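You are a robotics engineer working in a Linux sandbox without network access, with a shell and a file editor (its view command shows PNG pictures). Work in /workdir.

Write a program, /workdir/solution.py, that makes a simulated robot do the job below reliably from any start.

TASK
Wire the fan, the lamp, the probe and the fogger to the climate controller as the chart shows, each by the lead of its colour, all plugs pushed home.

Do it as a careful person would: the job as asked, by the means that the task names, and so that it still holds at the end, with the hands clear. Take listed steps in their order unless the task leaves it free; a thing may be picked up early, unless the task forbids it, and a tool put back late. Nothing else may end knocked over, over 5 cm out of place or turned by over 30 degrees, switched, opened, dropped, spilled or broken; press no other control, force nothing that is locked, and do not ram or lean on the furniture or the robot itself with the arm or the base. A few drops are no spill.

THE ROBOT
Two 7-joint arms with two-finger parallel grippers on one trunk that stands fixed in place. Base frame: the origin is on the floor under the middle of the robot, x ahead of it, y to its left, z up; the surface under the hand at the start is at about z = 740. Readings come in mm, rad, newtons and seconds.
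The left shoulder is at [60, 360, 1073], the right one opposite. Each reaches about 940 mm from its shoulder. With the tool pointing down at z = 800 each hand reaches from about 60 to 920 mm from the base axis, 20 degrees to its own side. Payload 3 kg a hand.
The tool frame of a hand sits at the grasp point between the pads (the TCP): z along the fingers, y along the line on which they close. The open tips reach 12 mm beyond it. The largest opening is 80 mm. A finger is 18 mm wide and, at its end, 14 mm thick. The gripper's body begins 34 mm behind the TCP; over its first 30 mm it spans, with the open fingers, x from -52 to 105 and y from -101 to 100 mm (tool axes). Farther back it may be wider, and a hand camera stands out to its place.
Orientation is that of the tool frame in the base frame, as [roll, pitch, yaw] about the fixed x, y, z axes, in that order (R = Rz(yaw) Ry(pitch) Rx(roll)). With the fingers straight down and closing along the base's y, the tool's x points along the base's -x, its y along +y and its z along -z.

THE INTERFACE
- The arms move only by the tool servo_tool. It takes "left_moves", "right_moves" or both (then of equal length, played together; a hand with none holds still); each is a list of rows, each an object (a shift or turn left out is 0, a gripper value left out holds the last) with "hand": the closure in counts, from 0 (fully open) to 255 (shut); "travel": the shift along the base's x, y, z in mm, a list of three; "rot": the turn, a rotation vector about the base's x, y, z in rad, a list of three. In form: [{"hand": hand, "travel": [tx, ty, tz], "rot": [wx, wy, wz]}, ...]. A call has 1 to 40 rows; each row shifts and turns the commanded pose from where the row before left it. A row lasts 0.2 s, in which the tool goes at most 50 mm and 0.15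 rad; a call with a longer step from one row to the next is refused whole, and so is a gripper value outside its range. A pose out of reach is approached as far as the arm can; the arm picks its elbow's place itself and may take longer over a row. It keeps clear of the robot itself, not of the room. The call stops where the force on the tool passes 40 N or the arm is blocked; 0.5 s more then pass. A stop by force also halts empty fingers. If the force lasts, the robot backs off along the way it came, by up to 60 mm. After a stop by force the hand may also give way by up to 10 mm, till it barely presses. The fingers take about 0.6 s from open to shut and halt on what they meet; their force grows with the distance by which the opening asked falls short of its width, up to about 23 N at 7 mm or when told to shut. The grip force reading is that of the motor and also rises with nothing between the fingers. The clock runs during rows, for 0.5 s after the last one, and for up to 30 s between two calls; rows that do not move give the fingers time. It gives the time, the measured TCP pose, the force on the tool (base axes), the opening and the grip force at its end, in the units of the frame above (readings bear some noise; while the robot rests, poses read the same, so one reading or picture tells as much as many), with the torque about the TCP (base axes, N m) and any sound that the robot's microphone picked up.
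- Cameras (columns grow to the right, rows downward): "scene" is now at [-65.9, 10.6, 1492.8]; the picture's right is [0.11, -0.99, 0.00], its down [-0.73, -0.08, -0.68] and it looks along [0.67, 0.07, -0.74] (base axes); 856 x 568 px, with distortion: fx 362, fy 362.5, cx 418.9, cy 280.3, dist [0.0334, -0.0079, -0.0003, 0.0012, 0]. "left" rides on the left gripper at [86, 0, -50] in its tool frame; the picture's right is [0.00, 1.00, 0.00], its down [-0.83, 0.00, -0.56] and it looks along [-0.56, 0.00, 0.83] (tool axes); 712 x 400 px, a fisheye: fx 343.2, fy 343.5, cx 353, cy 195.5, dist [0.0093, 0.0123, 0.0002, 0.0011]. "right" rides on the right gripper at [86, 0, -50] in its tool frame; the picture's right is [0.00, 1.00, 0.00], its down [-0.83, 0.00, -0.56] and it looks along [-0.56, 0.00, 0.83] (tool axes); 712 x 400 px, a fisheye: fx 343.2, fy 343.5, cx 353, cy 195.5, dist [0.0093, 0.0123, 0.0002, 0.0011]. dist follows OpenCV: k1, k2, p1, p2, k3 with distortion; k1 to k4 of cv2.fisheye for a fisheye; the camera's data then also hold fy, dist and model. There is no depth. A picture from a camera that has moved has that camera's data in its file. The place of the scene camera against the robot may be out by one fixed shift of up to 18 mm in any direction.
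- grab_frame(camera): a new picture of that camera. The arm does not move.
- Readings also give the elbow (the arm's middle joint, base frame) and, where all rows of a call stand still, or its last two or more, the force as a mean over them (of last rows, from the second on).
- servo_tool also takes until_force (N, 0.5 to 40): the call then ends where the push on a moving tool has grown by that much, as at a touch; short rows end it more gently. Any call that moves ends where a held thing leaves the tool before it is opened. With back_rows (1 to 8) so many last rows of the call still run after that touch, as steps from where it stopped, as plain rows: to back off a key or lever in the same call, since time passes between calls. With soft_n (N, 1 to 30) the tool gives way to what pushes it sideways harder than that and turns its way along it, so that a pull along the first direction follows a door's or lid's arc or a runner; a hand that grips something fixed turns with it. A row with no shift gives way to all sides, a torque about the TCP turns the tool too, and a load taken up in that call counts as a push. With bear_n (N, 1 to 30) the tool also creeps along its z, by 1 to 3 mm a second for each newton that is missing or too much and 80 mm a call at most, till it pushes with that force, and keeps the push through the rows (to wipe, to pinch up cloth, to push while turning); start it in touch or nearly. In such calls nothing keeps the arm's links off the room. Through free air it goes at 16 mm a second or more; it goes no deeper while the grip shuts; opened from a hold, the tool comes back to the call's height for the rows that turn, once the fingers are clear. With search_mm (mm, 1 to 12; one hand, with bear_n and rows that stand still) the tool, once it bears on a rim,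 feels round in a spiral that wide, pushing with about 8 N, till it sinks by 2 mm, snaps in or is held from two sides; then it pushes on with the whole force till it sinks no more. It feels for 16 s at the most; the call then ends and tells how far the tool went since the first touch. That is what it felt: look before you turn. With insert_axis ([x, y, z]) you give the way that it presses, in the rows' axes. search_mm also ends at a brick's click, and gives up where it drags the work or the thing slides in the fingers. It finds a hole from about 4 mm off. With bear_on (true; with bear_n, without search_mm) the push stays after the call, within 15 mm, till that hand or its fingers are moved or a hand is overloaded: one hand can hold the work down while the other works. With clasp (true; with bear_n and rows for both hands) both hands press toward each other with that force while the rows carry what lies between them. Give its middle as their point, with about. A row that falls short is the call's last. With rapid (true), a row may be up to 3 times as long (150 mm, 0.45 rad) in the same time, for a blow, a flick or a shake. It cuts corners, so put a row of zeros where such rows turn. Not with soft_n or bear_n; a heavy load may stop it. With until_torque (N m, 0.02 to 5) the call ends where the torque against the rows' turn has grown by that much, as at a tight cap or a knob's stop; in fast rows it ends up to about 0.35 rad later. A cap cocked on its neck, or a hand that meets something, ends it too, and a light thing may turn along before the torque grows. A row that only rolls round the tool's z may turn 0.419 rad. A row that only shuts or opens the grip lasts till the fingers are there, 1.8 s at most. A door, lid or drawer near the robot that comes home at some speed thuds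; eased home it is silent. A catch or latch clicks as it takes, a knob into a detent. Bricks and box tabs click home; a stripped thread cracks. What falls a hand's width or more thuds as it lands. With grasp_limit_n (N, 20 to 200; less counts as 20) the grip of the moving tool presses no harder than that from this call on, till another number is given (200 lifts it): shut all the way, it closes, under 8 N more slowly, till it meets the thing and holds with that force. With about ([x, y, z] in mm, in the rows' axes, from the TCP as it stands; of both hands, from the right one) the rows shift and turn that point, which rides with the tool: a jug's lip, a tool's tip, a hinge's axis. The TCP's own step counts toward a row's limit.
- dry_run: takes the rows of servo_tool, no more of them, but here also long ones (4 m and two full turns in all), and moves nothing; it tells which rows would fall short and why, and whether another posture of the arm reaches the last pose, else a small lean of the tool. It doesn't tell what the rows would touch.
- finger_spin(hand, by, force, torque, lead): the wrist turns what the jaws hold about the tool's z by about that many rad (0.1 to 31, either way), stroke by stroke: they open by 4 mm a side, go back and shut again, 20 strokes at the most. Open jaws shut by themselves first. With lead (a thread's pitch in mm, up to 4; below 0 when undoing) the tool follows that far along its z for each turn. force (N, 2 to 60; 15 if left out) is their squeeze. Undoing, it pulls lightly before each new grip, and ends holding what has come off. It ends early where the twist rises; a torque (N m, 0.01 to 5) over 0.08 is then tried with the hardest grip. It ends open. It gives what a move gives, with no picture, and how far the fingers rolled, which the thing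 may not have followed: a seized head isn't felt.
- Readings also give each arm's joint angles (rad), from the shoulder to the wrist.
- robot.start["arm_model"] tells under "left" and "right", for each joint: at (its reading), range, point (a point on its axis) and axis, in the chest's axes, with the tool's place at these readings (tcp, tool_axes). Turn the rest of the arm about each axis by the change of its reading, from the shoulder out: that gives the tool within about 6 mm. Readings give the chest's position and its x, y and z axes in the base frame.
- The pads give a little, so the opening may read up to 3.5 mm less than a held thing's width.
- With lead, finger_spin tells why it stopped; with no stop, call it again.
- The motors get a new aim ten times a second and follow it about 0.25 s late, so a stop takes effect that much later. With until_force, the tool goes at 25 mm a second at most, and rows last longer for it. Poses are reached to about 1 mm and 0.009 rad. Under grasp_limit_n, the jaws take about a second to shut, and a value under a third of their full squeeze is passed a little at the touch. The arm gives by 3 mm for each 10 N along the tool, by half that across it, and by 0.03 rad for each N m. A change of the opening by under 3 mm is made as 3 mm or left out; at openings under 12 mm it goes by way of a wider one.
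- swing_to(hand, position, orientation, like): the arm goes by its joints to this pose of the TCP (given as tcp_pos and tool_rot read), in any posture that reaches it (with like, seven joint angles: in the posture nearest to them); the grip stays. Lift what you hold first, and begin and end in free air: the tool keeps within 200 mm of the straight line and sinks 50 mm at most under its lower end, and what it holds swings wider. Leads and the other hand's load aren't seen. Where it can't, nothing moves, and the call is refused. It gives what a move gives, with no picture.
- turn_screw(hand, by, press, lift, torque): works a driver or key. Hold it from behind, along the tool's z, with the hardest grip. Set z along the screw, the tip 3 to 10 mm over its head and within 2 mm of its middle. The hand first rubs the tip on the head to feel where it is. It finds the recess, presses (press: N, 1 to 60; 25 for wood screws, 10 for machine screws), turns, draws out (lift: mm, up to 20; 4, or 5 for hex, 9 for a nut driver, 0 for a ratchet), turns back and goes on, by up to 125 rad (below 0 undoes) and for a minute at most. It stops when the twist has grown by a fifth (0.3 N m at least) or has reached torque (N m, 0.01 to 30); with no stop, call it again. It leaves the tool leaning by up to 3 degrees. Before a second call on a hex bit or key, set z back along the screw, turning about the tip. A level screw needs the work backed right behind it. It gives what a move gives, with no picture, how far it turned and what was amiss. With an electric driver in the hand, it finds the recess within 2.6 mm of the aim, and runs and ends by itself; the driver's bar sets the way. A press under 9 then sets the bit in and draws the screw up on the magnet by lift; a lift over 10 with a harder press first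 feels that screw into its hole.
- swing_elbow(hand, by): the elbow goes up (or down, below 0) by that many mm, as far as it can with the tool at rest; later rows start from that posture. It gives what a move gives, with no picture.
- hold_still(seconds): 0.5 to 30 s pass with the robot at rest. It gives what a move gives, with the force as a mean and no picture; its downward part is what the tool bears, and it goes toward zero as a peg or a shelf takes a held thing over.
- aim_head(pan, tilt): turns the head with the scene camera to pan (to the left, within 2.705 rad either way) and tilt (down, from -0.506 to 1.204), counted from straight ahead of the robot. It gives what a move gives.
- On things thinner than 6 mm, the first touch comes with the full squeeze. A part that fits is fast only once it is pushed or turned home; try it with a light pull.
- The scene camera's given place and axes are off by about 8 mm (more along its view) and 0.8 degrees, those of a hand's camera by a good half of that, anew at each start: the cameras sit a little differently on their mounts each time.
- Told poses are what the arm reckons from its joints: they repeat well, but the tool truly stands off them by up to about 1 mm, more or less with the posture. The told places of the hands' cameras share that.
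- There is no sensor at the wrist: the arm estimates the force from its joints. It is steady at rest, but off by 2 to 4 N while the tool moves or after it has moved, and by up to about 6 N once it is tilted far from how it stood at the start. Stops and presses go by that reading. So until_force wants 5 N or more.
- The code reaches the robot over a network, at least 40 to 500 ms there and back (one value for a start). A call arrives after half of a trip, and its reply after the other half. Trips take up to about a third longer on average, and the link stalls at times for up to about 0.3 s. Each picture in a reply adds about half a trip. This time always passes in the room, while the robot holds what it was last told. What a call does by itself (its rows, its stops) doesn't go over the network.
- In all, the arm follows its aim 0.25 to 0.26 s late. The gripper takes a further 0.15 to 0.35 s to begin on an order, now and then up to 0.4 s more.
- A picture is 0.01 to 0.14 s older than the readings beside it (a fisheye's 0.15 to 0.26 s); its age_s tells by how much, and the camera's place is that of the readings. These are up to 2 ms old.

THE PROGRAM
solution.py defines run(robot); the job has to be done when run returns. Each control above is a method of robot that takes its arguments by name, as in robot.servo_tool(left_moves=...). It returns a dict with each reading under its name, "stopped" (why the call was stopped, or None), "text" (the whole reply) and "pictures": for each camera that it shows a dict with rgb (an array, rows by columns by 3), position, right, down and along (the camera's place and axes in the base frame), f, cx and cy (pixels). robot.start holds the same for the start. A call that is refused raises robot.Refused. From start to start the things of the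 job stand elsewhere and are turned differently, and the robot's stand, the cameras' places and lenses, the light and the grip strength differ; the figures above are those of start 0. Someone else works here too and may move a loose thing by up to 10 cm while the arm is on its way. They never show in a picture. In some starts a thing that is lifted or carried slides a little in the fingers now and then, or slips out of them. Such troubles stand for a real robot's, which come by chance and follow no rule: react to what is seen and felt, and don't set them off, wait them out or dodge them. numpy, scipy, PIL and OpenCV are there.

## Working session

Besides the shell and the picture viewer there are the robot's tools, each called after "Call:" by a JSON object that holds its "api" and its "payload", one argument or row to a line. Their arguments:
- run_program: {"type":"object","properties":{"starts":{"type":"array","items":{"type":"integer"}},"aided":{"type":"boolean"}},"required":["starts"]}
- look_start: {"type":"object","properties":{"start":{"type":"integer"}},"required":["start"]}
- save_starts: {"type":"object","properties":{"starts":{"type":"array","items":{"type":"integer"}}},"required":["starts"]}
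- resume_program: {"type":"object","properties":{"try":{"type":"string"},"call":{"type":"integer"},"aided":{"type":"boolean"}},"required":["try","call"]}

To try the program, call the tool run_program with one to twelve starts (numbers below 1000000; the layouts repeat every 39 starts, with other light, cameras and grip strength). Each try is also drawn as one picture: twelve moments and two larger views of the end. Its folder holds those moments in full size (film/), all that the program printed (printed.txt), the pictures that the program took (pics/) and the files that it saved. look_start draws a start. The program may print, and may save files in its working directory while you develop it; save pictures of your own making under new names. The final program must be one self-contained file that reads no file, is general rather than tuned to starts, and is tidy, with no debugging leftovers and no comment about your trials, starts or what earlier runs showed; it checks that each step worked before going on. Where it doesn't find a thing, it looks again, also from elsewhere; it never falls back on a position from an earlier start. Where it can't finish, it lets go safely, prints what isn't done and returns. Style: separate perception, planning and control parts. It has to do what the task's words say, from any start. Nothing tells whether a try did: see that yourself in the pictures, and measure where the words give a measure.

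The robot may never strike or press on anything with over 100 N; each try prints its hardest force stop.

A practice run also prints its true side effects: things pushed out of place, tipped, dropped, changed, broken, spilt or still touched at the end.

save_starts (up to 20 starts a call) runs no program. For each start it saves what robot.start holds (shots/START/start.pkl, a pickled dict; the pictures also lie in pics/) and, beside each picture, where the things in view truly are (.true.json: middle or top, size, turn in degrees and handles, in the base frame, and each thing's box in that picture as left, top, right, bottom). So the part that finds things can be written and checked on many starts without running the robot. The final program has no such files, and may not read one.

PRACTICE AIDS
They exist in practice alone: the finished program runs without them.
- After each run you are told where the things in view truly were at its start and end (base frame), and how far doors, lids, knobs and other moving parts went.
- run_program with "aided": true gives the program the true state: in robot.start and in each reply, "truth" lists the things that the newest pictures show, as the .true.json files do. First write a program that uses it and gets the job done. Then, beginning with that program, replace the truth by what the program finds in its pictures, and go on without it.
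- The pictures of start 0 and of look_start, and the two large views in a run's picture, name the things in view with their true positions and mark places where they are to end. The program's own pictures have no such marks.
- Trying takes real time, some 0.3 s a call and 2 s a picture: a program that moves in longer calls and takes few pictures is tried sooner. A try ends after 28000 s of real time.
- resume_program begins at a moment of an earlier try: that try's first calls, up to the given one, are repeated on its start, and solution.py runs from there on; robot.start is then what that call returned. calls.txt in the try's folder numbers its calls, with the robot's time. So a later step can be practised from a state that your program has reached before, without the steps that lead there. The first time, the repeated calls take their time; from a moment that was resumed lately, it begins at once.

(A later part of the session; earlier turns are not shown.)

```bash
cd /workdir; ls runs/004_start0 runs/004_start0/pics; cat runs/004_start0/calls.txt | cut -c1-200; sed -n 20,45p runs/004_start0/printed.txt | cut -c1-300; cat > dev/m.py <<'E'
import sys, cv2, numpy as np
# usage: m.py out cols scale files...
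out,cols,sc=sys.argv[1],int(sys.argv[2]),float(sys.argv[3])
ims=[]
for f in sys.argv[4:]:
    im=cv2.imread(f); im=cv2.resize(im,None,fx=sc,fy=sc,interpolation=cv2.INTER_CUBIC if sc>1 else cv2.INTER_AREA)
    cv2.putText(im,f.split('/')[-1][:-4],(5,18),0,0.6,(255,0,255),2); ims.append(im)
H=max(i.shape[0] for i in ims);W=max(i.shape[1] for i in ims)
ims=[cv2.copyMakeBorder(i,0,H-i.shape[0],0,W-i.shape[1],0) for i in ims]
while len(ims)%cols: ims.append(np.zeros_like(ims[0]))
cv2.imwrite(out,np.vstack([np.hstack(ims[k:k+cols]) for k in range(0,len(ims),cols)]))
E
python3 dev/m.py view/a.png 2 1.0 $(ls runs/004_start0/pics/*.png | grep -v 000_ | grep -v scene)
```

```text
runs/004_start0:
calls.txt
film
film.png
pics
printed.txt
solution.py

runs/004_start0/pics:
000_left.json
000_left.png
000_right.json
000_right.png
000_scene.json
000_scene.png
002_left.json
002_left.png
004_left.json
004_left.png
007_left.json
007_left.png
009_left.json
009_left.png
012_left.json
012_left.png
016_right.json
016_right.png
018_right.json
018_right.png
019_scene.json
019_scene.png
1 2.1 s servo_tool
2 2.4 s grab_frame
3 4.0 s servo_tool
4 4.3 s grab_frame
5 7.0 s servo_tool
6 7.2 s grab_frame
7 8.7 s servo_tool
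8 9.0 s grab_frame
9 12.1 s servo_tool
10 12.3 s grab_frame
11 14.8 s servo_tool
12 17.5 s servo_tool
13 17.8 s grab_frame
14 21.5 s servo_tool
15 21.8 s grab_frame
16 22.2 s grab_frame
chest axes: [[1.0, 0.0, 0.0001], [0.0, 1.0, 0.0001], [-0.0001, -0.0001, 1.0]]
head pan, tilt: [0.108, 0.826] []
taken dict_keys(['stopped', 'text', 'taken', 'truth', 'pictures'])
left [640, 193, 800] clock: 4.0
left_tcp_pos: [639.9, 192.7, 799.9]
left_tool_rot: [3.138, -0.002, 3.136]
left_ft_force: [0.7, -0.4, 0.6]
left_torque: [0.01, -0.03, 0.03]
left_grip_width: 80.1
left_grasp_force: 0.1
left_joint angles: [0.155, 0.593, 0.124, 1.997, -0.134, 0.562, 0.365]
left_elbow: [300.0, 311.9, 1288.9]
right_tcp_pos: [521.2, -221.1, 1092.8]
right_tool_rot: [3.141, 0.0, 3.142]
right_ft_force: [0.9, 0.7, 1.0]
right_torque: [-0.05, 0.01, -0.11]
right_grip_width: 80.1
right_grasp_force: 0.0
right_joint angles: [0.162, -0.215, 0.122, 2.251, 0.028, 1.103, 0.271]
right_elbow: [71.0, -348.0, 1399.0]
left joints allow a turn about the tool's z of: [4.538, -2.443]
chest position: [-0.2, 0.1, 1073.0]
chest axes: [[1.0, 0.0, 0.0002], [0.0, 1.0, 0.0], [-0.0002, 0.0, 1.0]]
head pan, tilt: [0.108, 0.826] []
left [640, 100, 850] clock: 7.0
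left_tcp_pos: [640.6, 101.7, 850.0]
```

View /workdir/view/a.png

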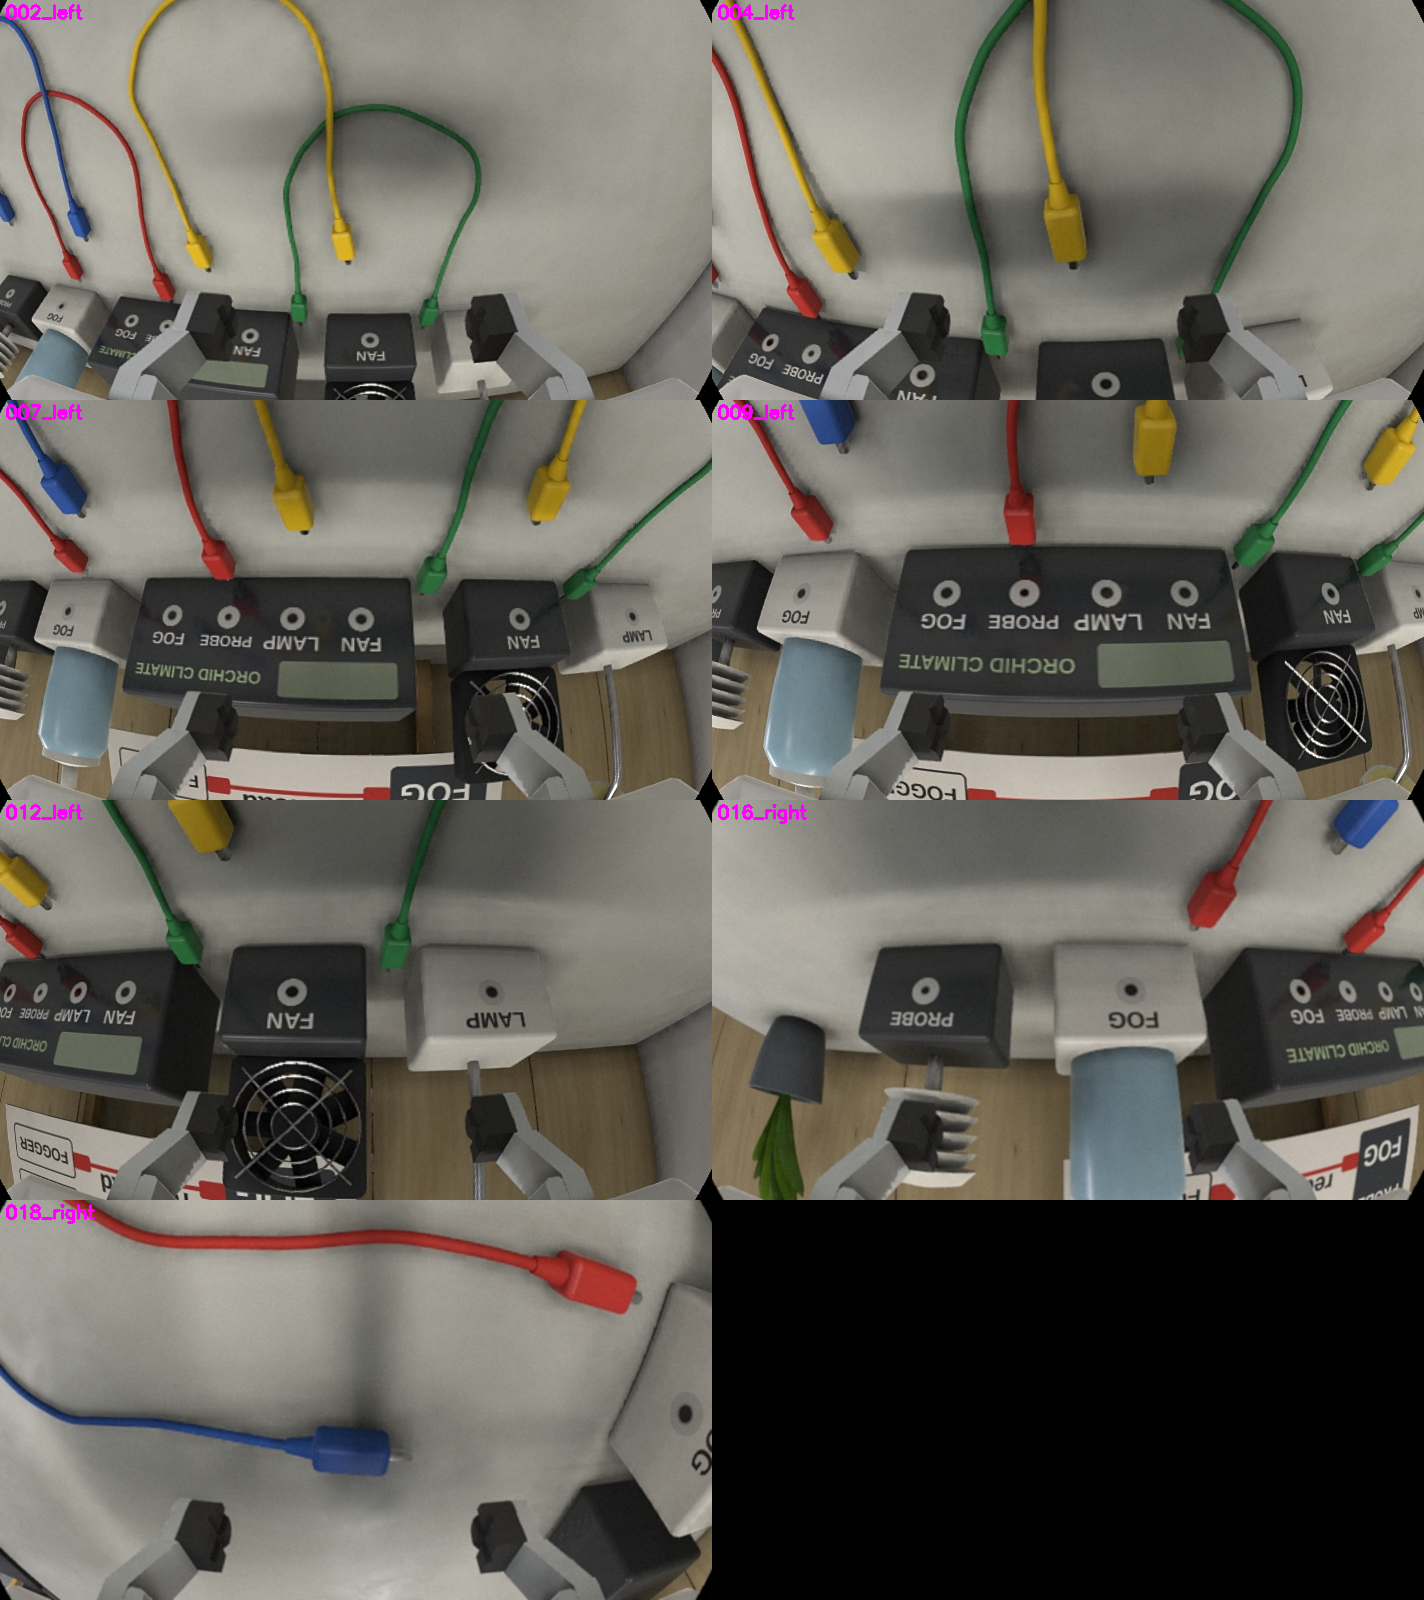

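View /workdir/runs/004_start0/film.png

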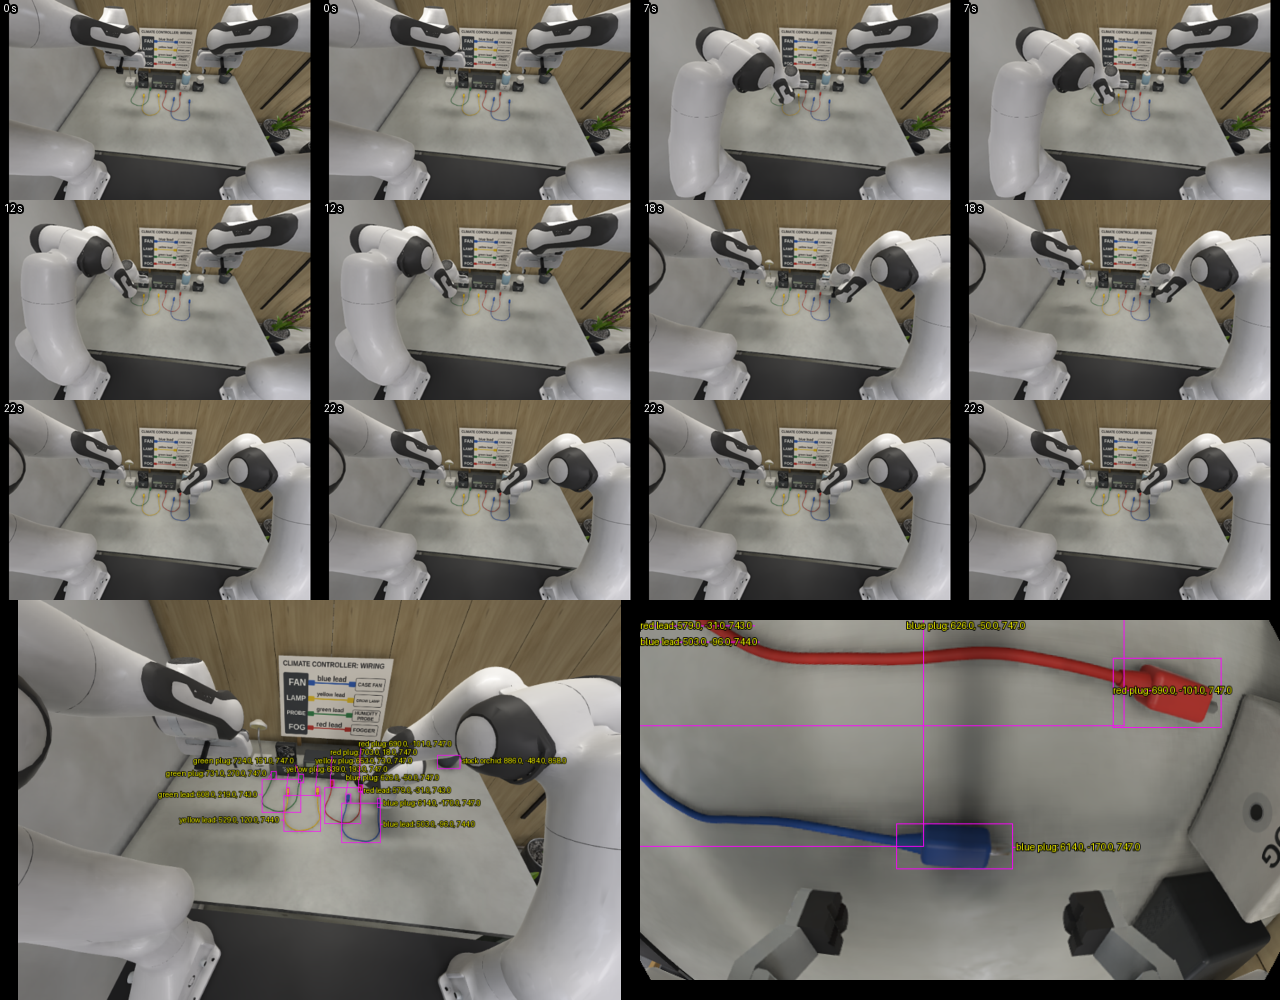

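```bash
cd /workdir; cat > dev/lib.py <<'E'
import json, cv2, numpy as np
class Cam:
    def __init__(s,d,rgb=None):
        s.p=np.array(d['position'],float); R=np.array([d['right'],d['down'],d['along']],float)
        u,_,vt=np.linalg.svd(R); s.R=u@vt
        s.K=np.array([[d['f'],0,d['cx']],[0,d['fy'],d['cy']],[0,0,1.]]); s.D=np.array(d['dist'],float); s.fish=d['model']=='fisheye'; s.rgb=rgb
    def proj(s,P):
        P=np.asarray(P,float); sh=P.shape[:-1]; q=(P.reshape(-1,3)-s.p)@s.R.T
        if s.fish:
            r=np.hypot(q[:,0],q[:,1])+1e-12; t=np.arctan2(r,q[:,2]); k=s.D; t2=t*t
            td=t*(1+t2*(k[0]+t2*(k[1]+t2*(k[2]+t2*k[3])))); xy=q[:,:2]*(td/r)[:,None]
            uv=xy*[s.K[0,0],s.K[1,1]]+s.K[:2,2]
        else: uv=cv2.projectPoints(q,np.zeros(3),np.zeros(3),s.K,s.D)[0][:,0]
        return uv.reshape(sh+(2,))
    def ray(s,uv):
        uv=np.asarray(uv,float).reshape(-1,1,2)
        xy=(cv2.fisheye.undistortPoints(uv,s.K,s.D) if s.fish else cv2.undistortPoints(uv,s.K,s.D))[:,0]
        d=np.c_[xy,np.ones(len(xy))]@s.R; return d/np.linalg.norm(d,axis=1)[:,None]
    def on(s,uv,z):
        d=s.ray(uv); return s.p+d*((z-s.p[2])/d[:,2])[:,None]
def load(path):
    path=path.replace('.png','')
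    return Cam(json.load(open(path+'.json')),cv2.imread(path+'.png')[:,:,::-1].copy())
def tri(obs):
    A=np.zeros((3,3));b=np.zeros(3)
    for c,uv in obs:
        d=c.ray(uv)[0];M=np.eye(3)-np.outer(d,d);A+=M;b+=M@c.p
    P=np.linalg.solve(A,b); return P,[np.round(c.proj(P)-uv,1) for c,uv in obs]
def ortho(c,o,u,v,w,h,res):
    a,b=np.meshgrid(np.arange(w)*res,np.arange(h)*res)
    P=np.array(o)+a[...,None]*np.array(u)+b[...,None]*np.array(v)
    uv=c.proj(P).astype(np.float32); return cv2.remap(c.rgb,uv[...,0],uv[...,1],cv2.INTER_CUBIC)
E
cat > dev/t1.py <<'E'
import sys; sys.path.insert(0,'dev')
from lib import *
from scipy import ndimage as ni
np.set_printoptions(precision=1,suppress=True)
d='runs/004_start0/pics/'
C={k:load(d+k) for k in ['002_left','004_left','007_left','009_left','012_left','016_right','018_right']}
def ref(k,u,v):
    g=C[k].rgb.astype(float).mean(2); 
    for _ in range(3):
        x,y=int(round(u)),int(round(v)); p=g[y-5:y+6,x-5:x+6]; w=np.clip((p.max()+p.min())/2-p,0,None)
        yy,xx=np.mgrid[-5:6,-5:6]; w=w*(xx**2+yy**2<=25); u=x+(w*xx).sum()/w.sum(); v=y+(w*yy).sum()/w.sum()
    return C[k],np.array([u,v])
S={'cFAN':[('002_left',250,336),('004_left',210,375),('007_left',361,219),('009_left',472,193),('012_left',125,192)],
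'cLAMP':[('007_left',292,218),('009_left',394,193),('012_left',78,192),('016_right',673,191)],
'cPROBE':[('004_left',99,353),('007_left',228,217),('009_left',312,193),('012_left',40,193),('016_right',635,191)],
'cFOG':[('004_left',58,342),('007_left',172,215),('009_left',235,193),('016_right',588,190)],
'fan':[('002_left',370,340),('004_left',393,384),('007_left',519,219),('009_left',617,192),('012_left',292,191)],
'lamp':[('007_left',633,217),('012_left',491,192)],
'fog':[('007_left',67,210),('009_left',91,193),('016_right',418,189),('018_right',685,213)],
'probe':[('002_left',10,293),('016_right',213,190)]}
for n,o in S.items():
    print(n,*tri([ref(*x) for x in o]))
E
python3 dev/t1.py; python3 - <<'E'
import cv2,numpy as np
d='/workdir/runs/004_start0/pics/'
a=cv2.imread(d+'018_right.png')[200:300,270:430]; b=cv2.imread(d+'009_left.png')[150:250,270:430]; c=cv2.imread(d+'016_right.png')[140:240,340:500]; e=cv2.imread(d+'004_left.png')[280:380,160:320]
cv2.imwrite('/workdir/view/a.png',cv2.resize(np.vstack([np.hstack([a,b]),np.hstack([c,e])]),None,fx=4.5,fy=4.5,interpolation=cv2.INTER_CUBIC))
E
```

```text
cFAN [741.5 106.2 767.9] [array([-0.5,  3.4]), array([-0.8,  4.6]), array([ 0.5, -3.3]), array([ 0.6, -4.3]), array([-0.2, -2.7])]
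cLAMP [740.5  62.9 770.4] [array([ 0.9, -0.1]), array([ 2.4, -1.1]), array([-2.1,  0.6]), array([-1.7,  0.4])]
cPROBE [740.6  19.4 769.1] [array([-1.7,  5.4]), array([ 1.1, -1.6]), array([ 2.2, -2.8]), array([-1.3, -1. ]), array([-1.5, -1.2])]
cFOG [740.6 -24.4 769. ] [array([-1.9,  4.7]), array([ 0.5, -1.7]), array([ 0.9, -3.1]), array([-0.5, -1.5])]
fan [740.9 214.9 768.4] [array([-0.3,  3.4]), array([-0.2,  4.5]), array([ 0.6, -2.9]), array([ 0.4, -3.3]), array([-0.2, -2.9])]
lamp [740.9 323.8 770.5] [array([ 0. , -0.2]), array([-0. ,  0.3])]
fog [ 743.5 -137.1  768.4] [array([-1.5, -0.6]), array([-1.9, -1.2]), array([-3.5,  0.1]), array([ 7.7, -7.6])]
probe [ 746.9 -251.3  763.1] [array([-0.8,  2.2]), array([ 0.5, -5.5])]
```

View /workdir/view/a.png

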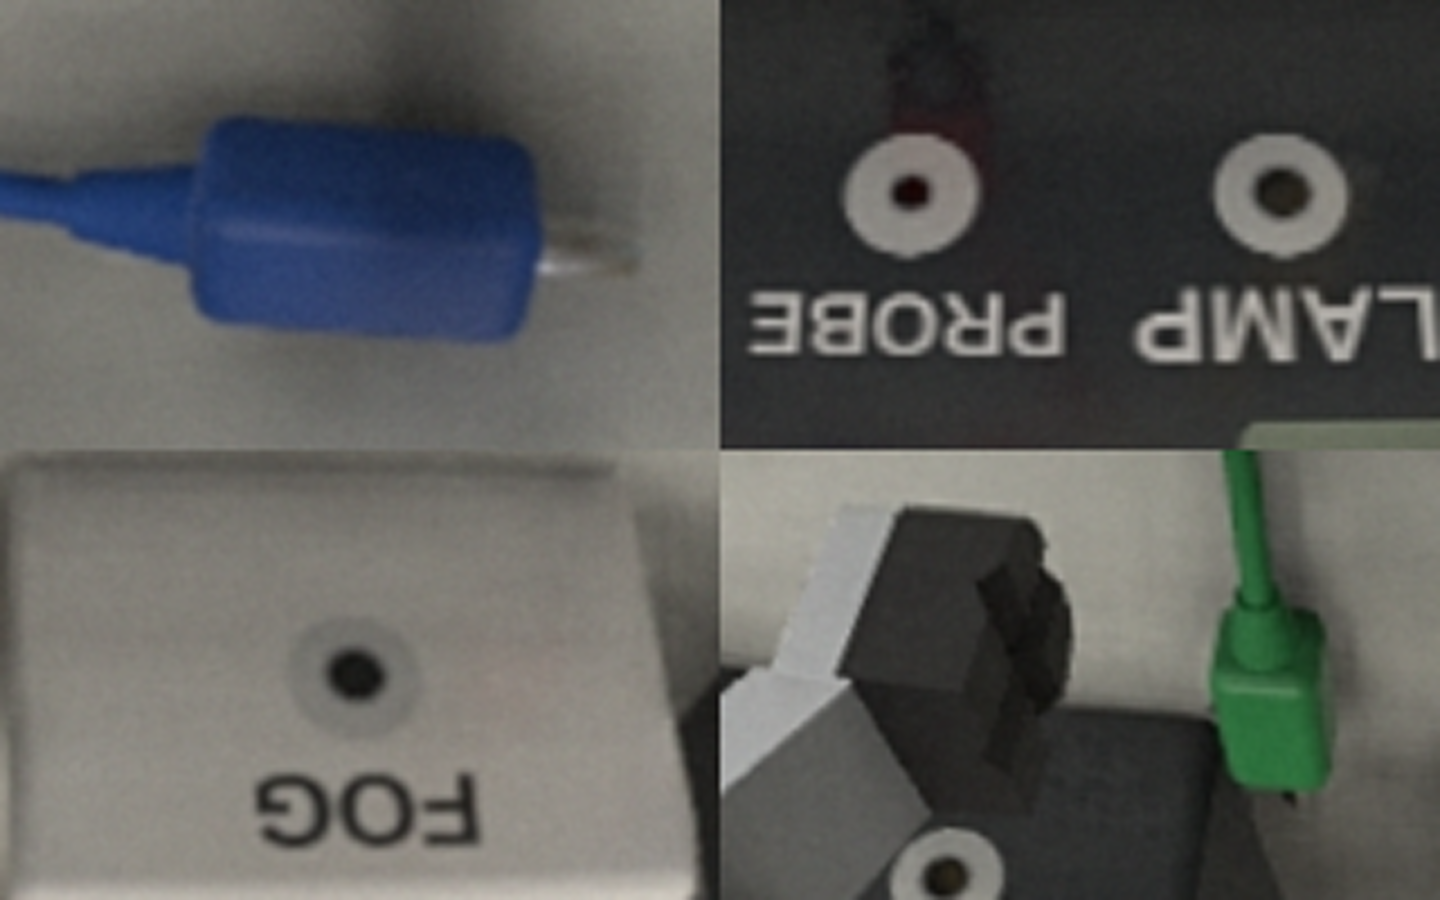

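```bash
cd /workdir; cat > dev/exp_head.py <<'E'
import numpy as np, pickle
from scipy.spatial.transform import Rotation as Rot
np.set_printoptions(precision=1,suppress=True)
def pose(r,h): return np.array(r[h+'_tcp_pos']), Rot.from_euler('xyz',r[h+'_tool_rot'])
def tool(yaw,tilt):
    return Rot.from_euler('z',yaw,degrees=True)*Rot.from_euler('y',-tilt,degrees=True)*Rot.from_matrix(np.diag([-1.,1,-1]))
class B:
    def __init__(s,robot): s.robot=robot; s.r=robot.start; s.n=0
    def log(s,h,tag=''):
        r=s.r; extra=[l for l in r['text'].split('\n') if not l.startswith(('left','right','chest','head','clock'))]
        print(tag,r['clock'],h,r[h+'_tcp_pos'],r[h+'_tool_rot'],'F',r[h+'_ft_force'],'w',r[h+'_grip_width'],r[h+'_grasp_force'],r['stopped'],extra)
    def go(s,h,p,R,hand=None,step=35,tag='',**k):
        p0,R0=pose(s.r,h)
        d=np.array(p)-p0; w=(R*R0.inv()).as_rotvec()
        n=int(max(np.linalg.norm(d)/step,np.linalg.norm(w)/0.12))+1
        rows=[{'travel':list(d/n),'rot':list(w/n)} for _ in range(n)]
        if hand is not None: rows[0]['hand']=hand
        return s.rows(h,rows,tag,**k)
    def rows(s,h,rows,tag='',**k):
        s.r=s.robot.servo_tool(**{h+'_moves':rows},**k); s.log(h,tag); return s.r
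    def pic(s,c): return s.robot.grab_frame(camera=c)
E
cat dev/exp_head.py > solution.py; cat >> solution.py <<'E'
def run(robot):
    b=B(robot); h='right'
    b.go(h,[560,-300,830],tool(0,0),hand=255)
    for t in (0,20,25,30,35,40):
        b.go(h,[560,-300,790],tool(0,t))
        b.go(h,[560,-300,742],tool(0,t),step=3,until_force=6,tag=f'TABLE {t}')
    b.go(h,[560,-300,850],tool(0,0))
    for y in (-2,-137):
        b.go(h,[660,y,850],tool(0,0))
        for t in (0,10,20,25):
            b.go(h,[680,y,780],tool(0,t))
            b.go(h,[740,y,780],tool(0,t),step=3,until_force=6,tag=f'FACE {y} {t}')
            b.go(h,[680,y,780],tool(0,t))
    b.go(h,[560,-300,850],tool(0,0))
    b.go(h,[500,-50,1000],tool(90,0))
    b.go('left',[450,300,1000],tool(-90,55))
    b.pic('left'); b.pic('scene')
E
```

```text
(no output)
```

Call:
{"api": "run_program", "payload": {
  "starts": [0],
  "aided": true
}}

```text
start 0: the program ran to its end; ended at 87 s after 45 calls; force stops 0; side effects: none; picture: runs/005_start0/film.png
truly, at the start (base frame, mm): blue lead middle [503.0, -96.0, 744.0]; blue plug middle [626.0, -50.0, 747.0], turned -97.0 degrees; blue plug middle [614.0, -170.0, 747.0], turned -96.0 degrees; yellow lead middle [529.0, 120.0, 744.0]; yellow plug middle [639.0, 193.0, 747.0], turned -81.0 degrees; yellow plug middle [653.0, 73.0, 747.0], turned -84.0 degrees; green lead middle [608.0, 219.0, 743.0]; green plug middle [731.0, 270.0, 747.0], turned -94.0 degrees; green plug middle [724.0, 151.0, 747.0], turned -94.0 degrees; red lead middle [579.0, -31.0, 743.0]; red plug middle [703.0, 18.0, 747.0], turned -91.0 degrees; red plug middle [690.0, -101.0, 747.0], turned -96.0 degrees
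truly, at the end (base frame, mm): blue lead middle [503.0, -96.0, 744.0]; blue plug middle [626.0, -50.0, 747.0], turned -97.0 degrees; blue plug middle [614.0, -170.0, 747.0], turned -96.0 degrees; yellow lead middle [529.0, 120.0, 744.0]; yellow plug middle [639.0, 193.0, 747.0], turned -81.0 degrees; yellow plug middle [653.0, 73.0, 747.0], turned -84.0 degrees; green lead middle [608.0, 219.0, 743.0]; green plug middle [731.0, 270.0, 747.0], turned -94.0 degrees; green plug middle [724.0, 151.0, 747.0], turned -94.0 degrees; red lead middle [579.0, -31.0, 743.0]; red plug middle [703.0, 18.0, 747.0], turned -91.0 degrees; red plug middle [690.0, -101.0, 747.0], turned -96.0 degrees
 as was asked; the commanded pose now lies on the row's line, as far along as the tool got ["stopped in row 5 (right hand): the force on the tool changed by as much as was asked; the commanded pose now lies on the row's line, as far along as the tool got"]
 61.6 right [679.9, -137.1, 780.0] [-3.138, -0.004, -3.14] F [0.5, 0.4, 0.7] w 0.0 15.3 None []
 62.8 right [679.8, -136.6, 781.4] [3.14, 0.175, 3.142] F [-0.6, -0.8, 0.0] w 0.0 15.8 None []
FACE -137 10 65.2 right [698.2, -137.4, 779.5] [3.141, 0.175, -3.14] F [-1.3, -0.6, 1.0] w 0.0 15.5 stopped in row 8 (right hand): the force on the tool changed by as much as was asked; the commanded pose now lies on the row's line, as far along as the tool got ["stopped in row 8 (right hand): the force on the tool changed by as much as was asked; the commanded pose now lies on the row's line, as far along as the tool got"]
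 66.2 right [680.4, -136.9, 780.4] [3.141, 0.175, -3.14] F [1.3, -0.1, 0.4] w 0.0 14.8 None []
 67.3 right [679.4, -136.8, 779.6] [3.138, 0.345, 3.133] F [0.9, 0.3, 0.9] w 0.0 15.2 None []
FACE -137 20 70.5 right [708.3, -136.8, 780.2] [3.138, 0.355, -3.141] F [-0.8, -0.2, -0.9] w 0.0 15.1 stopped in row 12 (right hand): the force on the tool changed by as much as was asked; the commanded pose now lies on the row's line, as far along as the tool got ["stopped in row 12 (right hand): the force on the tool changed by as much as was asked; the commanded pose now lies on the row's line, as far along as the tool got"]
 71.4 right [680.1, -137.5, 778.8] [-3.135, 0.347, -3.138] F [0.7, 0.0, 0.7] w 0.0 15.3 None []
 72.5 right [679.8, -136.0, 781.0] [3.136, 0.433, -3.141] F [1.6, -1.3, 0.9] w 0.0 15.0 None []
FACE -137 25 76.0 right [713.2, -136.1, 780.6] [3.138, 0.434, -3.141] F [-0.5, 0.2, 0.7] w 0.0 15.2 stopped in row 13 (right hand): the force on the tool changed by as much as was asked; the commanded pose now lies on the row's line, as far along as the tool got ["stopped in row 13 (right hand): the force on the tool changed by as much as was asked; the commanded pose now lies on the row's line, as far along as the tool got"]
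 76.9 right [680.2, -137.8, 780.7] [-3.14, 0.44, 3.137] F [0.9, -0.5, 0.9] w 0.0 15.5 None []
 79.1 right [559.1, -298.7, 849.5] [3.14, -0.002, -3.138] F [1.9, 0.7, -1.1] w 0.0 15.6 None []
 82.7 right [500.4, -50.4, 1000.5] [3.14, -0.001, -1.571] F [2.8, -3.7, -1.0] w 0.0 15.3 None []
 86.4 left [450.1, 301.2, 1000.7] [3.135, 0.963, 1.565] F [1.7, -0.5, 0.0] w 80.1 0.1 None []
```

```bash
cd /workdir; d=$(ls -d runs/* | tail -1); grep -E "^(TABLE|FACE)" $d/printed.txt | cut -c1-330; ls $d/pics
```

```text
TABLE 0 7.4 right [560.5, -300.1, 752.4] [3.141, -0.002, 3.142] F [-0.8, -0.5, 0.4] w 0.0 15.3 stopped in row 16 (right hand): the force on the tool changed by as much as was asked; the commanded pose now lies on the row's line, as far along as the tool got ["stopped in row 16 (right hand): the force on the tool changed by as mu
TABLE 20 12.2 right [559.1, -300.4, 754.4] [3.14, 0.349, 3.14] F [0.3, -0.3, 3.3] w 0.0 15.3 stopped in row 14 (right hand): the force on the tool changed by as much as was asked; the commanded pose now lies on the row's line, as far along as the tool got ["stopped in row 14 (right hand): the force on the tool changed by as much
TABLE 25 17.1 right [560.1, -300.0, 754.8] [-3.138, 0.436, -3.138] F [0.3, -0.6, 1.8] w 0.0 15.1 stopped in row 15 (right hand): the force on the tool changed by as much as was asked; the commanded pose now lies on the row's line, as far along as the tool got ["stopped in row 15 (right hand): the force on the tool changed by as 
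TABLE 30 22.1 right [559.9, -300.4, 754.8] [-3.14, 0.527, -3.138] F [0.9, -0.4, 3.0] w 0.0 15.0 stopped in row 15 (right hand): the force on the tool changed by as much as was asked; the commanded pose now lies on the row's line, as far along as the tool got ["stopped in row 15 (right hand): the force on the tool changed by as m
TABLE 35 26.3 right [565.3, -298.2, 763.4] [-3.122, 0.558, -3.138] F [-0.4, -0.7, 2.3] w 0.0 15.0 None []
TABLE 40 28.2 right [565.3, -298.5, 764.3] [-3.122, 0.56, -3.138] F [0.2, -1.2, 1.2] w 0.0 15.6 None []
FACE -2 0 35.4 right [683.1, -1.3, 780.3] [3.139, 0.005, -3.138] F [-2.5, -1.7, 0.1] w 0.0 15.2 stopped in row 3 (right hand): the force on the tool changed by as much as was asked; the commanded pose now lies on the row's line, as far along as the tool got ["stopped in row 3 (right hand): the force on the tool changed by as muc
FACE -2 10 41.8 right [723.9, -2.3, 780.4] [3.14, 0.176, 3.136] F [-2.0, -1.1, 0.4] w 0.0 15.3 stopped in row 17 (right hand): the force on the tool changed by as much as was asked; the commanded pose now lies on the row's line, as far along as the tool got ["stopped in row 17 (right hand): the force on the tool changed by as mu
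FACE -2 20 48.1 right [722.3, -1.7, 779.8] [3.141, 0.344, -3.14] F [-2.2, -0.5, 1.6] w 0.0 15.2 stopped in row 16 (right hand): the force on the tool changed by as much as was asked; the commanded pose now lies on the row's line, as far along as the tool got ["stopped in row 16 (right hand): the force on the tool changed by as m
FACE -2 25 54.3 right [721.7, -1.6, 781.0] [3.14, 0.438, 3.135] F [-1.4, -1.8, 0.4] w 0.0 15.7 stopped in row 16 (right hand): the force on the tool changed by as much as was asked; the commanded pose now lies on the row's line, as far along as the tool got ["stopped in row 16 (right hand): the force on the tool changed by as mu
FACE -137 0 60.5 right [689.3, -137.1, 779.3] [3.138, 0.004, 3.138] F [-0.3, -1.1, 0.4] w 0.0 15.3 stopped in row 5 (right hand): the force on the tool changed by as much as was asked; the commanded pose now lies on the row's line, as far along as the tool got ["stopped in row 5 (right hand): the force on the tool changed by as 
FACE -137 10 65.2 right [698.2, -137.4, 779.5] [3.141, 0.175, -3.14] F [-1.3, -0.6, 1.0] w 0.0 15.5 stopped in row 8 (right hand): the force on the tool changed by as much as was asked; the commanded pose now lies on the row's line, as far along as the tool got ["stopped in row 8 (right hand): the force on the tool changed by as
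FACE -137 20 70.5 right [708.3, -136.8, 780.2] [3.138, 0.355, -3.141] F [-0.8, -0.2, -0.9] w 0.0 15.1 stopped in row 12 (right hand): the force on the tool changed by as much as was asked; the commanded pose now lies on the row's line, as far along as the tool got ["stopped in row 12 (right hand): the force on the tool changed b
FACE -137 25 76.0 right [713.2, -136.1, 780.6] [3.138, 0.434, -3.141] F [-0.5, 0.2, 0.7] w 0.0 15.2 stopped in row 13 (right hand): the force on the tool changed by as much as was asked; the commanded pose now lies on the row's line, as far along as the tool got ["stopped in row 13 (right hand): the force on the tool changed by 
000_left.json
000_left.png
000_right.json
000_right.png
000_scene.json
000_scene.png
057_left.json
057_left.png
058_scene.json
058_scene.png
```

```bash
cd /workdir; d=runs/005_start0; sed -n 9,14p $d/printed.txt | cut -c1-400; python3 dev/m.py view/a.png 2 1.0 $d/pics/057_left.png $d/pics/058_scene.png
```

```text
TABLE 30 22.1 right [559.9, -300.4, 754.8] [-3.14, 0.527, -3.138] F [0.9, -0.4, 3.0] w 0.0 15.0 stopped in row 15 (right hand): the force on the tool changed by as much as was asked; the commanded pose now lies on the row's line, as far along as the tool got ["stopped in row 15 (right hand): the force on the tool changed by as much as was asked; the commanded pose now lies on the row's line, as fa
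 23.3 right [560.3, -299.5, 774.8] [3.14, 0.558, -3.14] F [-0.5, -1.5, 0.3] w 0.0 15.4 None []
TABLE 35 26.3 right [565.3, -298.2, 763.4] [-3.122, 0.558, -3.138] F [-0.4, -0.7, 2.3] w 0.0 15.0 None []
 27.2 right [565.5, -298.5, 764.6] [-3.124, 0.56, -3.138] F [-0.7, -1.1, 0.6] w 0.0 15.1 None []
TABLE 40 28.2 right [565.3, -298.5, 764.3] [-3.122, 0.56, -3.138] F [0.2, -1.2, 1.2] w 0.0 15.6 None []
 30.1 right [560.0, -299.7, 849.6] [-3.142, 0.002, 3.138] F [-1.1, -1.6, -0.1] w 0.0 15.5 None []
```

View /workdir/view/a.png

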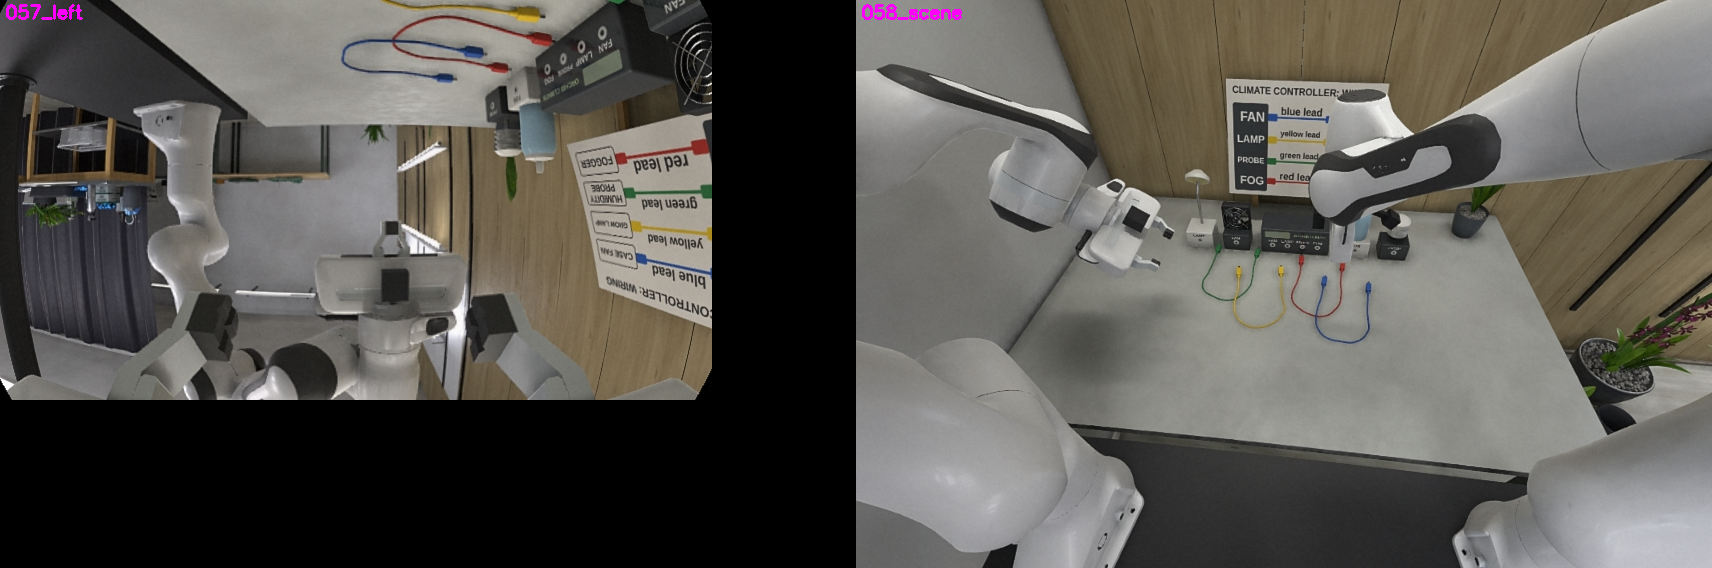

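```bash
cd /workdir; cat > dev/t2.py <<'E'
import sys; sys.path.insert(0,'dev')
from lib import *
from scipy.optimize import least_squares
from scipy.spatial.transform import Rotation as Rot
exec(open('dev/t1.py').read().split("for n,o in")[0])
names=list(S); obs=[(n,x[0],ref(*x)[1]) for n in names for x in S[n]]
import copy
def adj(c,q):
    c=copy.copy(c); c.p=c.p+q[:3]@c.R; c.R=Rot.from_rotvec(q[3:]*0.01).as_matrix()@c.R; return c
def res(x):
    r=[]
    for n,k,uv in obs:
        q=x[:6] if 'left' in k else x[6:12]
        i=names.index(n); r+=list(adj(C[k],q).proj(x[12+3*i:15+3*i])-uv)
    r+=list(x[:3]/4*.4)+list(x[3:6]/.5*.4)+list(x[6:9]/4*.4)+list(x[9:12]/.5*.4)
    return np.array(r)
x0=np.r_[np.zeros(12),np.concatenate([tri([ref(*x) for x in S[n]])[0] for n in names])]
o=least_squares(res,x0,loss='soft_l1'); print(o.x[:6],o.x[6:12]); print(o.x[12:].reshape(-1,3)); print(o.fun)
c=adj(C['018_right'],o.x[6:12])
ims=[]
for z in (754,747):
    u=np.array([np.cos(np.radians(-6)),np.sin(np.radians(-6)),0]); v=np.array([u[1],-u[0],0])
    im=ortho(c,np.array([614,-170,z])-40*u-20*v,u,v,800,400,.1)
    for k in range(0,800,50): cv2.line(im,(k,0),(k,20 if k%100 else 400),(255,255,0),1)
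    for k in range(0,400,50): cv2.line(im,(0,k),(20,k),(255,255,0),1)
    ims.append(im)
c=adj(C['009_left'],o.x[:6])
im=ortho(c,[734.5,240,880],[0,-1,0],[0,0,-1],1600,600,.25)
cv2.imwrite('view/a.png',np.vstack([np.hstack(ims),im])[:,:,::-1])
E
python3 dev/t2.py
```

```text
[-2.  -4.  -7.9  0.4  0.3  0.3] [ 2.1 -2.   2.3 -0.1 -0.4  0.2]
[[ 734.3  103.4  770.2]
 [ 734.6   59.3  770.1]
 [ 734.4   15.5  770.2]
 [ 734.   -28.1  770.5]
 [ 734.   212.6  770. ]
 [ 733.   321.6  770.3]
 [ 732.7 -135.   771.4]
 [ 730.8 -239.8  772.5]]
[-0.1  0.1 -0.4  0.1  0.2 -0.2  0.  -0.   0.3  0.1  0.1 -0.2 -0.2 -0.1
  0.   0.4  0.1  0.  -0.2  0.2  0.3 -0.2 -0.1 -0.  -0.1  0.1 -0.  -0.1
 -0.1  0.2  0.3 -0.  -0.2 -0.1  0.   0.  -0.3  0.  -0.9 -0.2  0.3 -0.2
  0.1  0.2  0.6  0.2  0.  -0.  -0.   0.  -0.1  0.1  0.1 -0.2  0.   0.1
 -0.1  0.  -0.1  0.1  0.  -0.1 -0.2 -0.4 -0.8  0.3  0.2  0.2  0.2 -0.2
  0.2 -0.1 -0.3  0.2]
```

View /workdir/view/a.png

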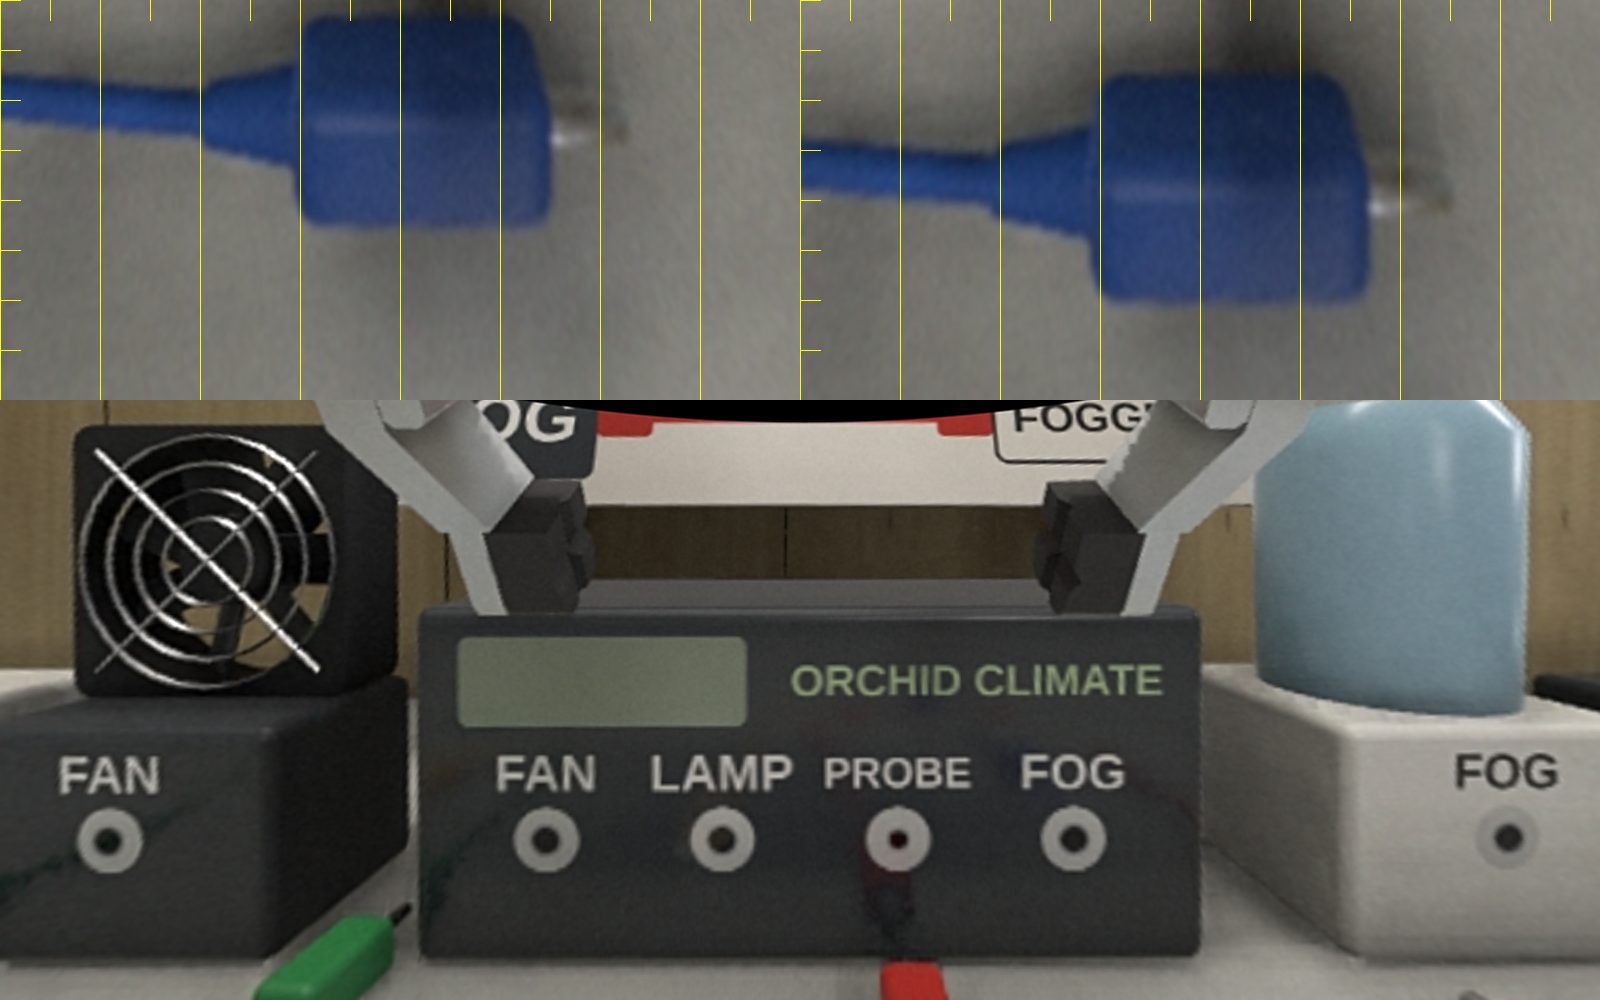

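```bash
cd /workdir; python3 - <<'E'
s=open('dev/exp_head.py').read()
s=s.replace("if not l.startswith(('left','right','chest','head','clock'))]","if not l.startswith(('left_','right_','chest','head','clock','left joints','right joints','stopped in'))]").replace("r['stopped'],extra)","(r['stopped'] or '')[:90],extra, 'q6',r[h+'_joint angles'][5])")
s+='''    def truth(s,c,name):
        r=s.pic(c)
        for t in r['truth']['things'] if isinstance(r['truth'],dict) else r['truth']:
            if t['name']==name: print('  T',{k:v for k,v in t.items() if k not in('box','size')})
'''
open('dev/exp_head.py','w').write(s)
E
cat dev/exp_head.py > solution.py; cat >> solution.py <<'E'
def run(robot):
    b=B(robot); h='left'
    r=robot.dry_run(left_moves=[{'travel':[200,-600,-300],'rot':[0,-0.5,0]}]); print({k:v for k,v in r.items()})
    r=robot.dry_run(left_moves=[{'travel':[0,0,-300],'rot':[0,-0.6,0]},{'travel':[200,0,0]}]); print({k:v for k,v in r.items()})
    a=np.radians(6); d=np.array([np.cos(a),np.sin(a),0]); g=np.array([653,73,756])-5*d
    T=28
    b.go(h,g+[0,0,50],tool(6,T),hand=150)
    b.pic(h)
    b.go(h,g,tool(6,T),step=15)
    b.pic(h)
    b.rows(h,[{'hand':255}],'grip')
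    b.truth(h,'yellow plug')
    b.go(h,g+[0,0,40],tool(6,T))
    b.truth(h,'yellow plug')
    s=np.array([734.5,59.3,779])
    b.go(h,s-[19+25,0,0],tool(0,T))
    b.truth(h,'yellow plug')
    b.go(h,s-[19+13,0,0],tool(0,T))
    b.truth(h,'yellow plug')
    b.go(h,s-[19-3,0,0],tool(0,T),step=2,until_force=6,tag='touch')
    b.truth(h,'yellow plug')
    b.rows(h,[{}]*3,'search',bear_n=20,search_mm=4,insert_axis=[1,0,0])
    print(b.r['text'])
    b.truth(h,'yellow plug')
    p,R=pose(b.r,h)
    b.go(h,p-[12,0,0],R,step=1,until_force=6,tag='pull')
    b.truth(h,'yellow plug')
    b.rows(h,[{}]*3,'push',bear_n=20,insert_axis=[1,0,0])
    b.truth(h,'yellow plug')
    b.rows(h,[{'hand':170}],'open')
    p,R=pose(b.r,h)
    b.go(h,p+[-15,0,50],R)
    b.truth(h,'yellow plug')
    b.go(h,[640,60,830],tool(0,0))
    b.truth(h,'yellow plug')
E
```

```text
(no output)
```

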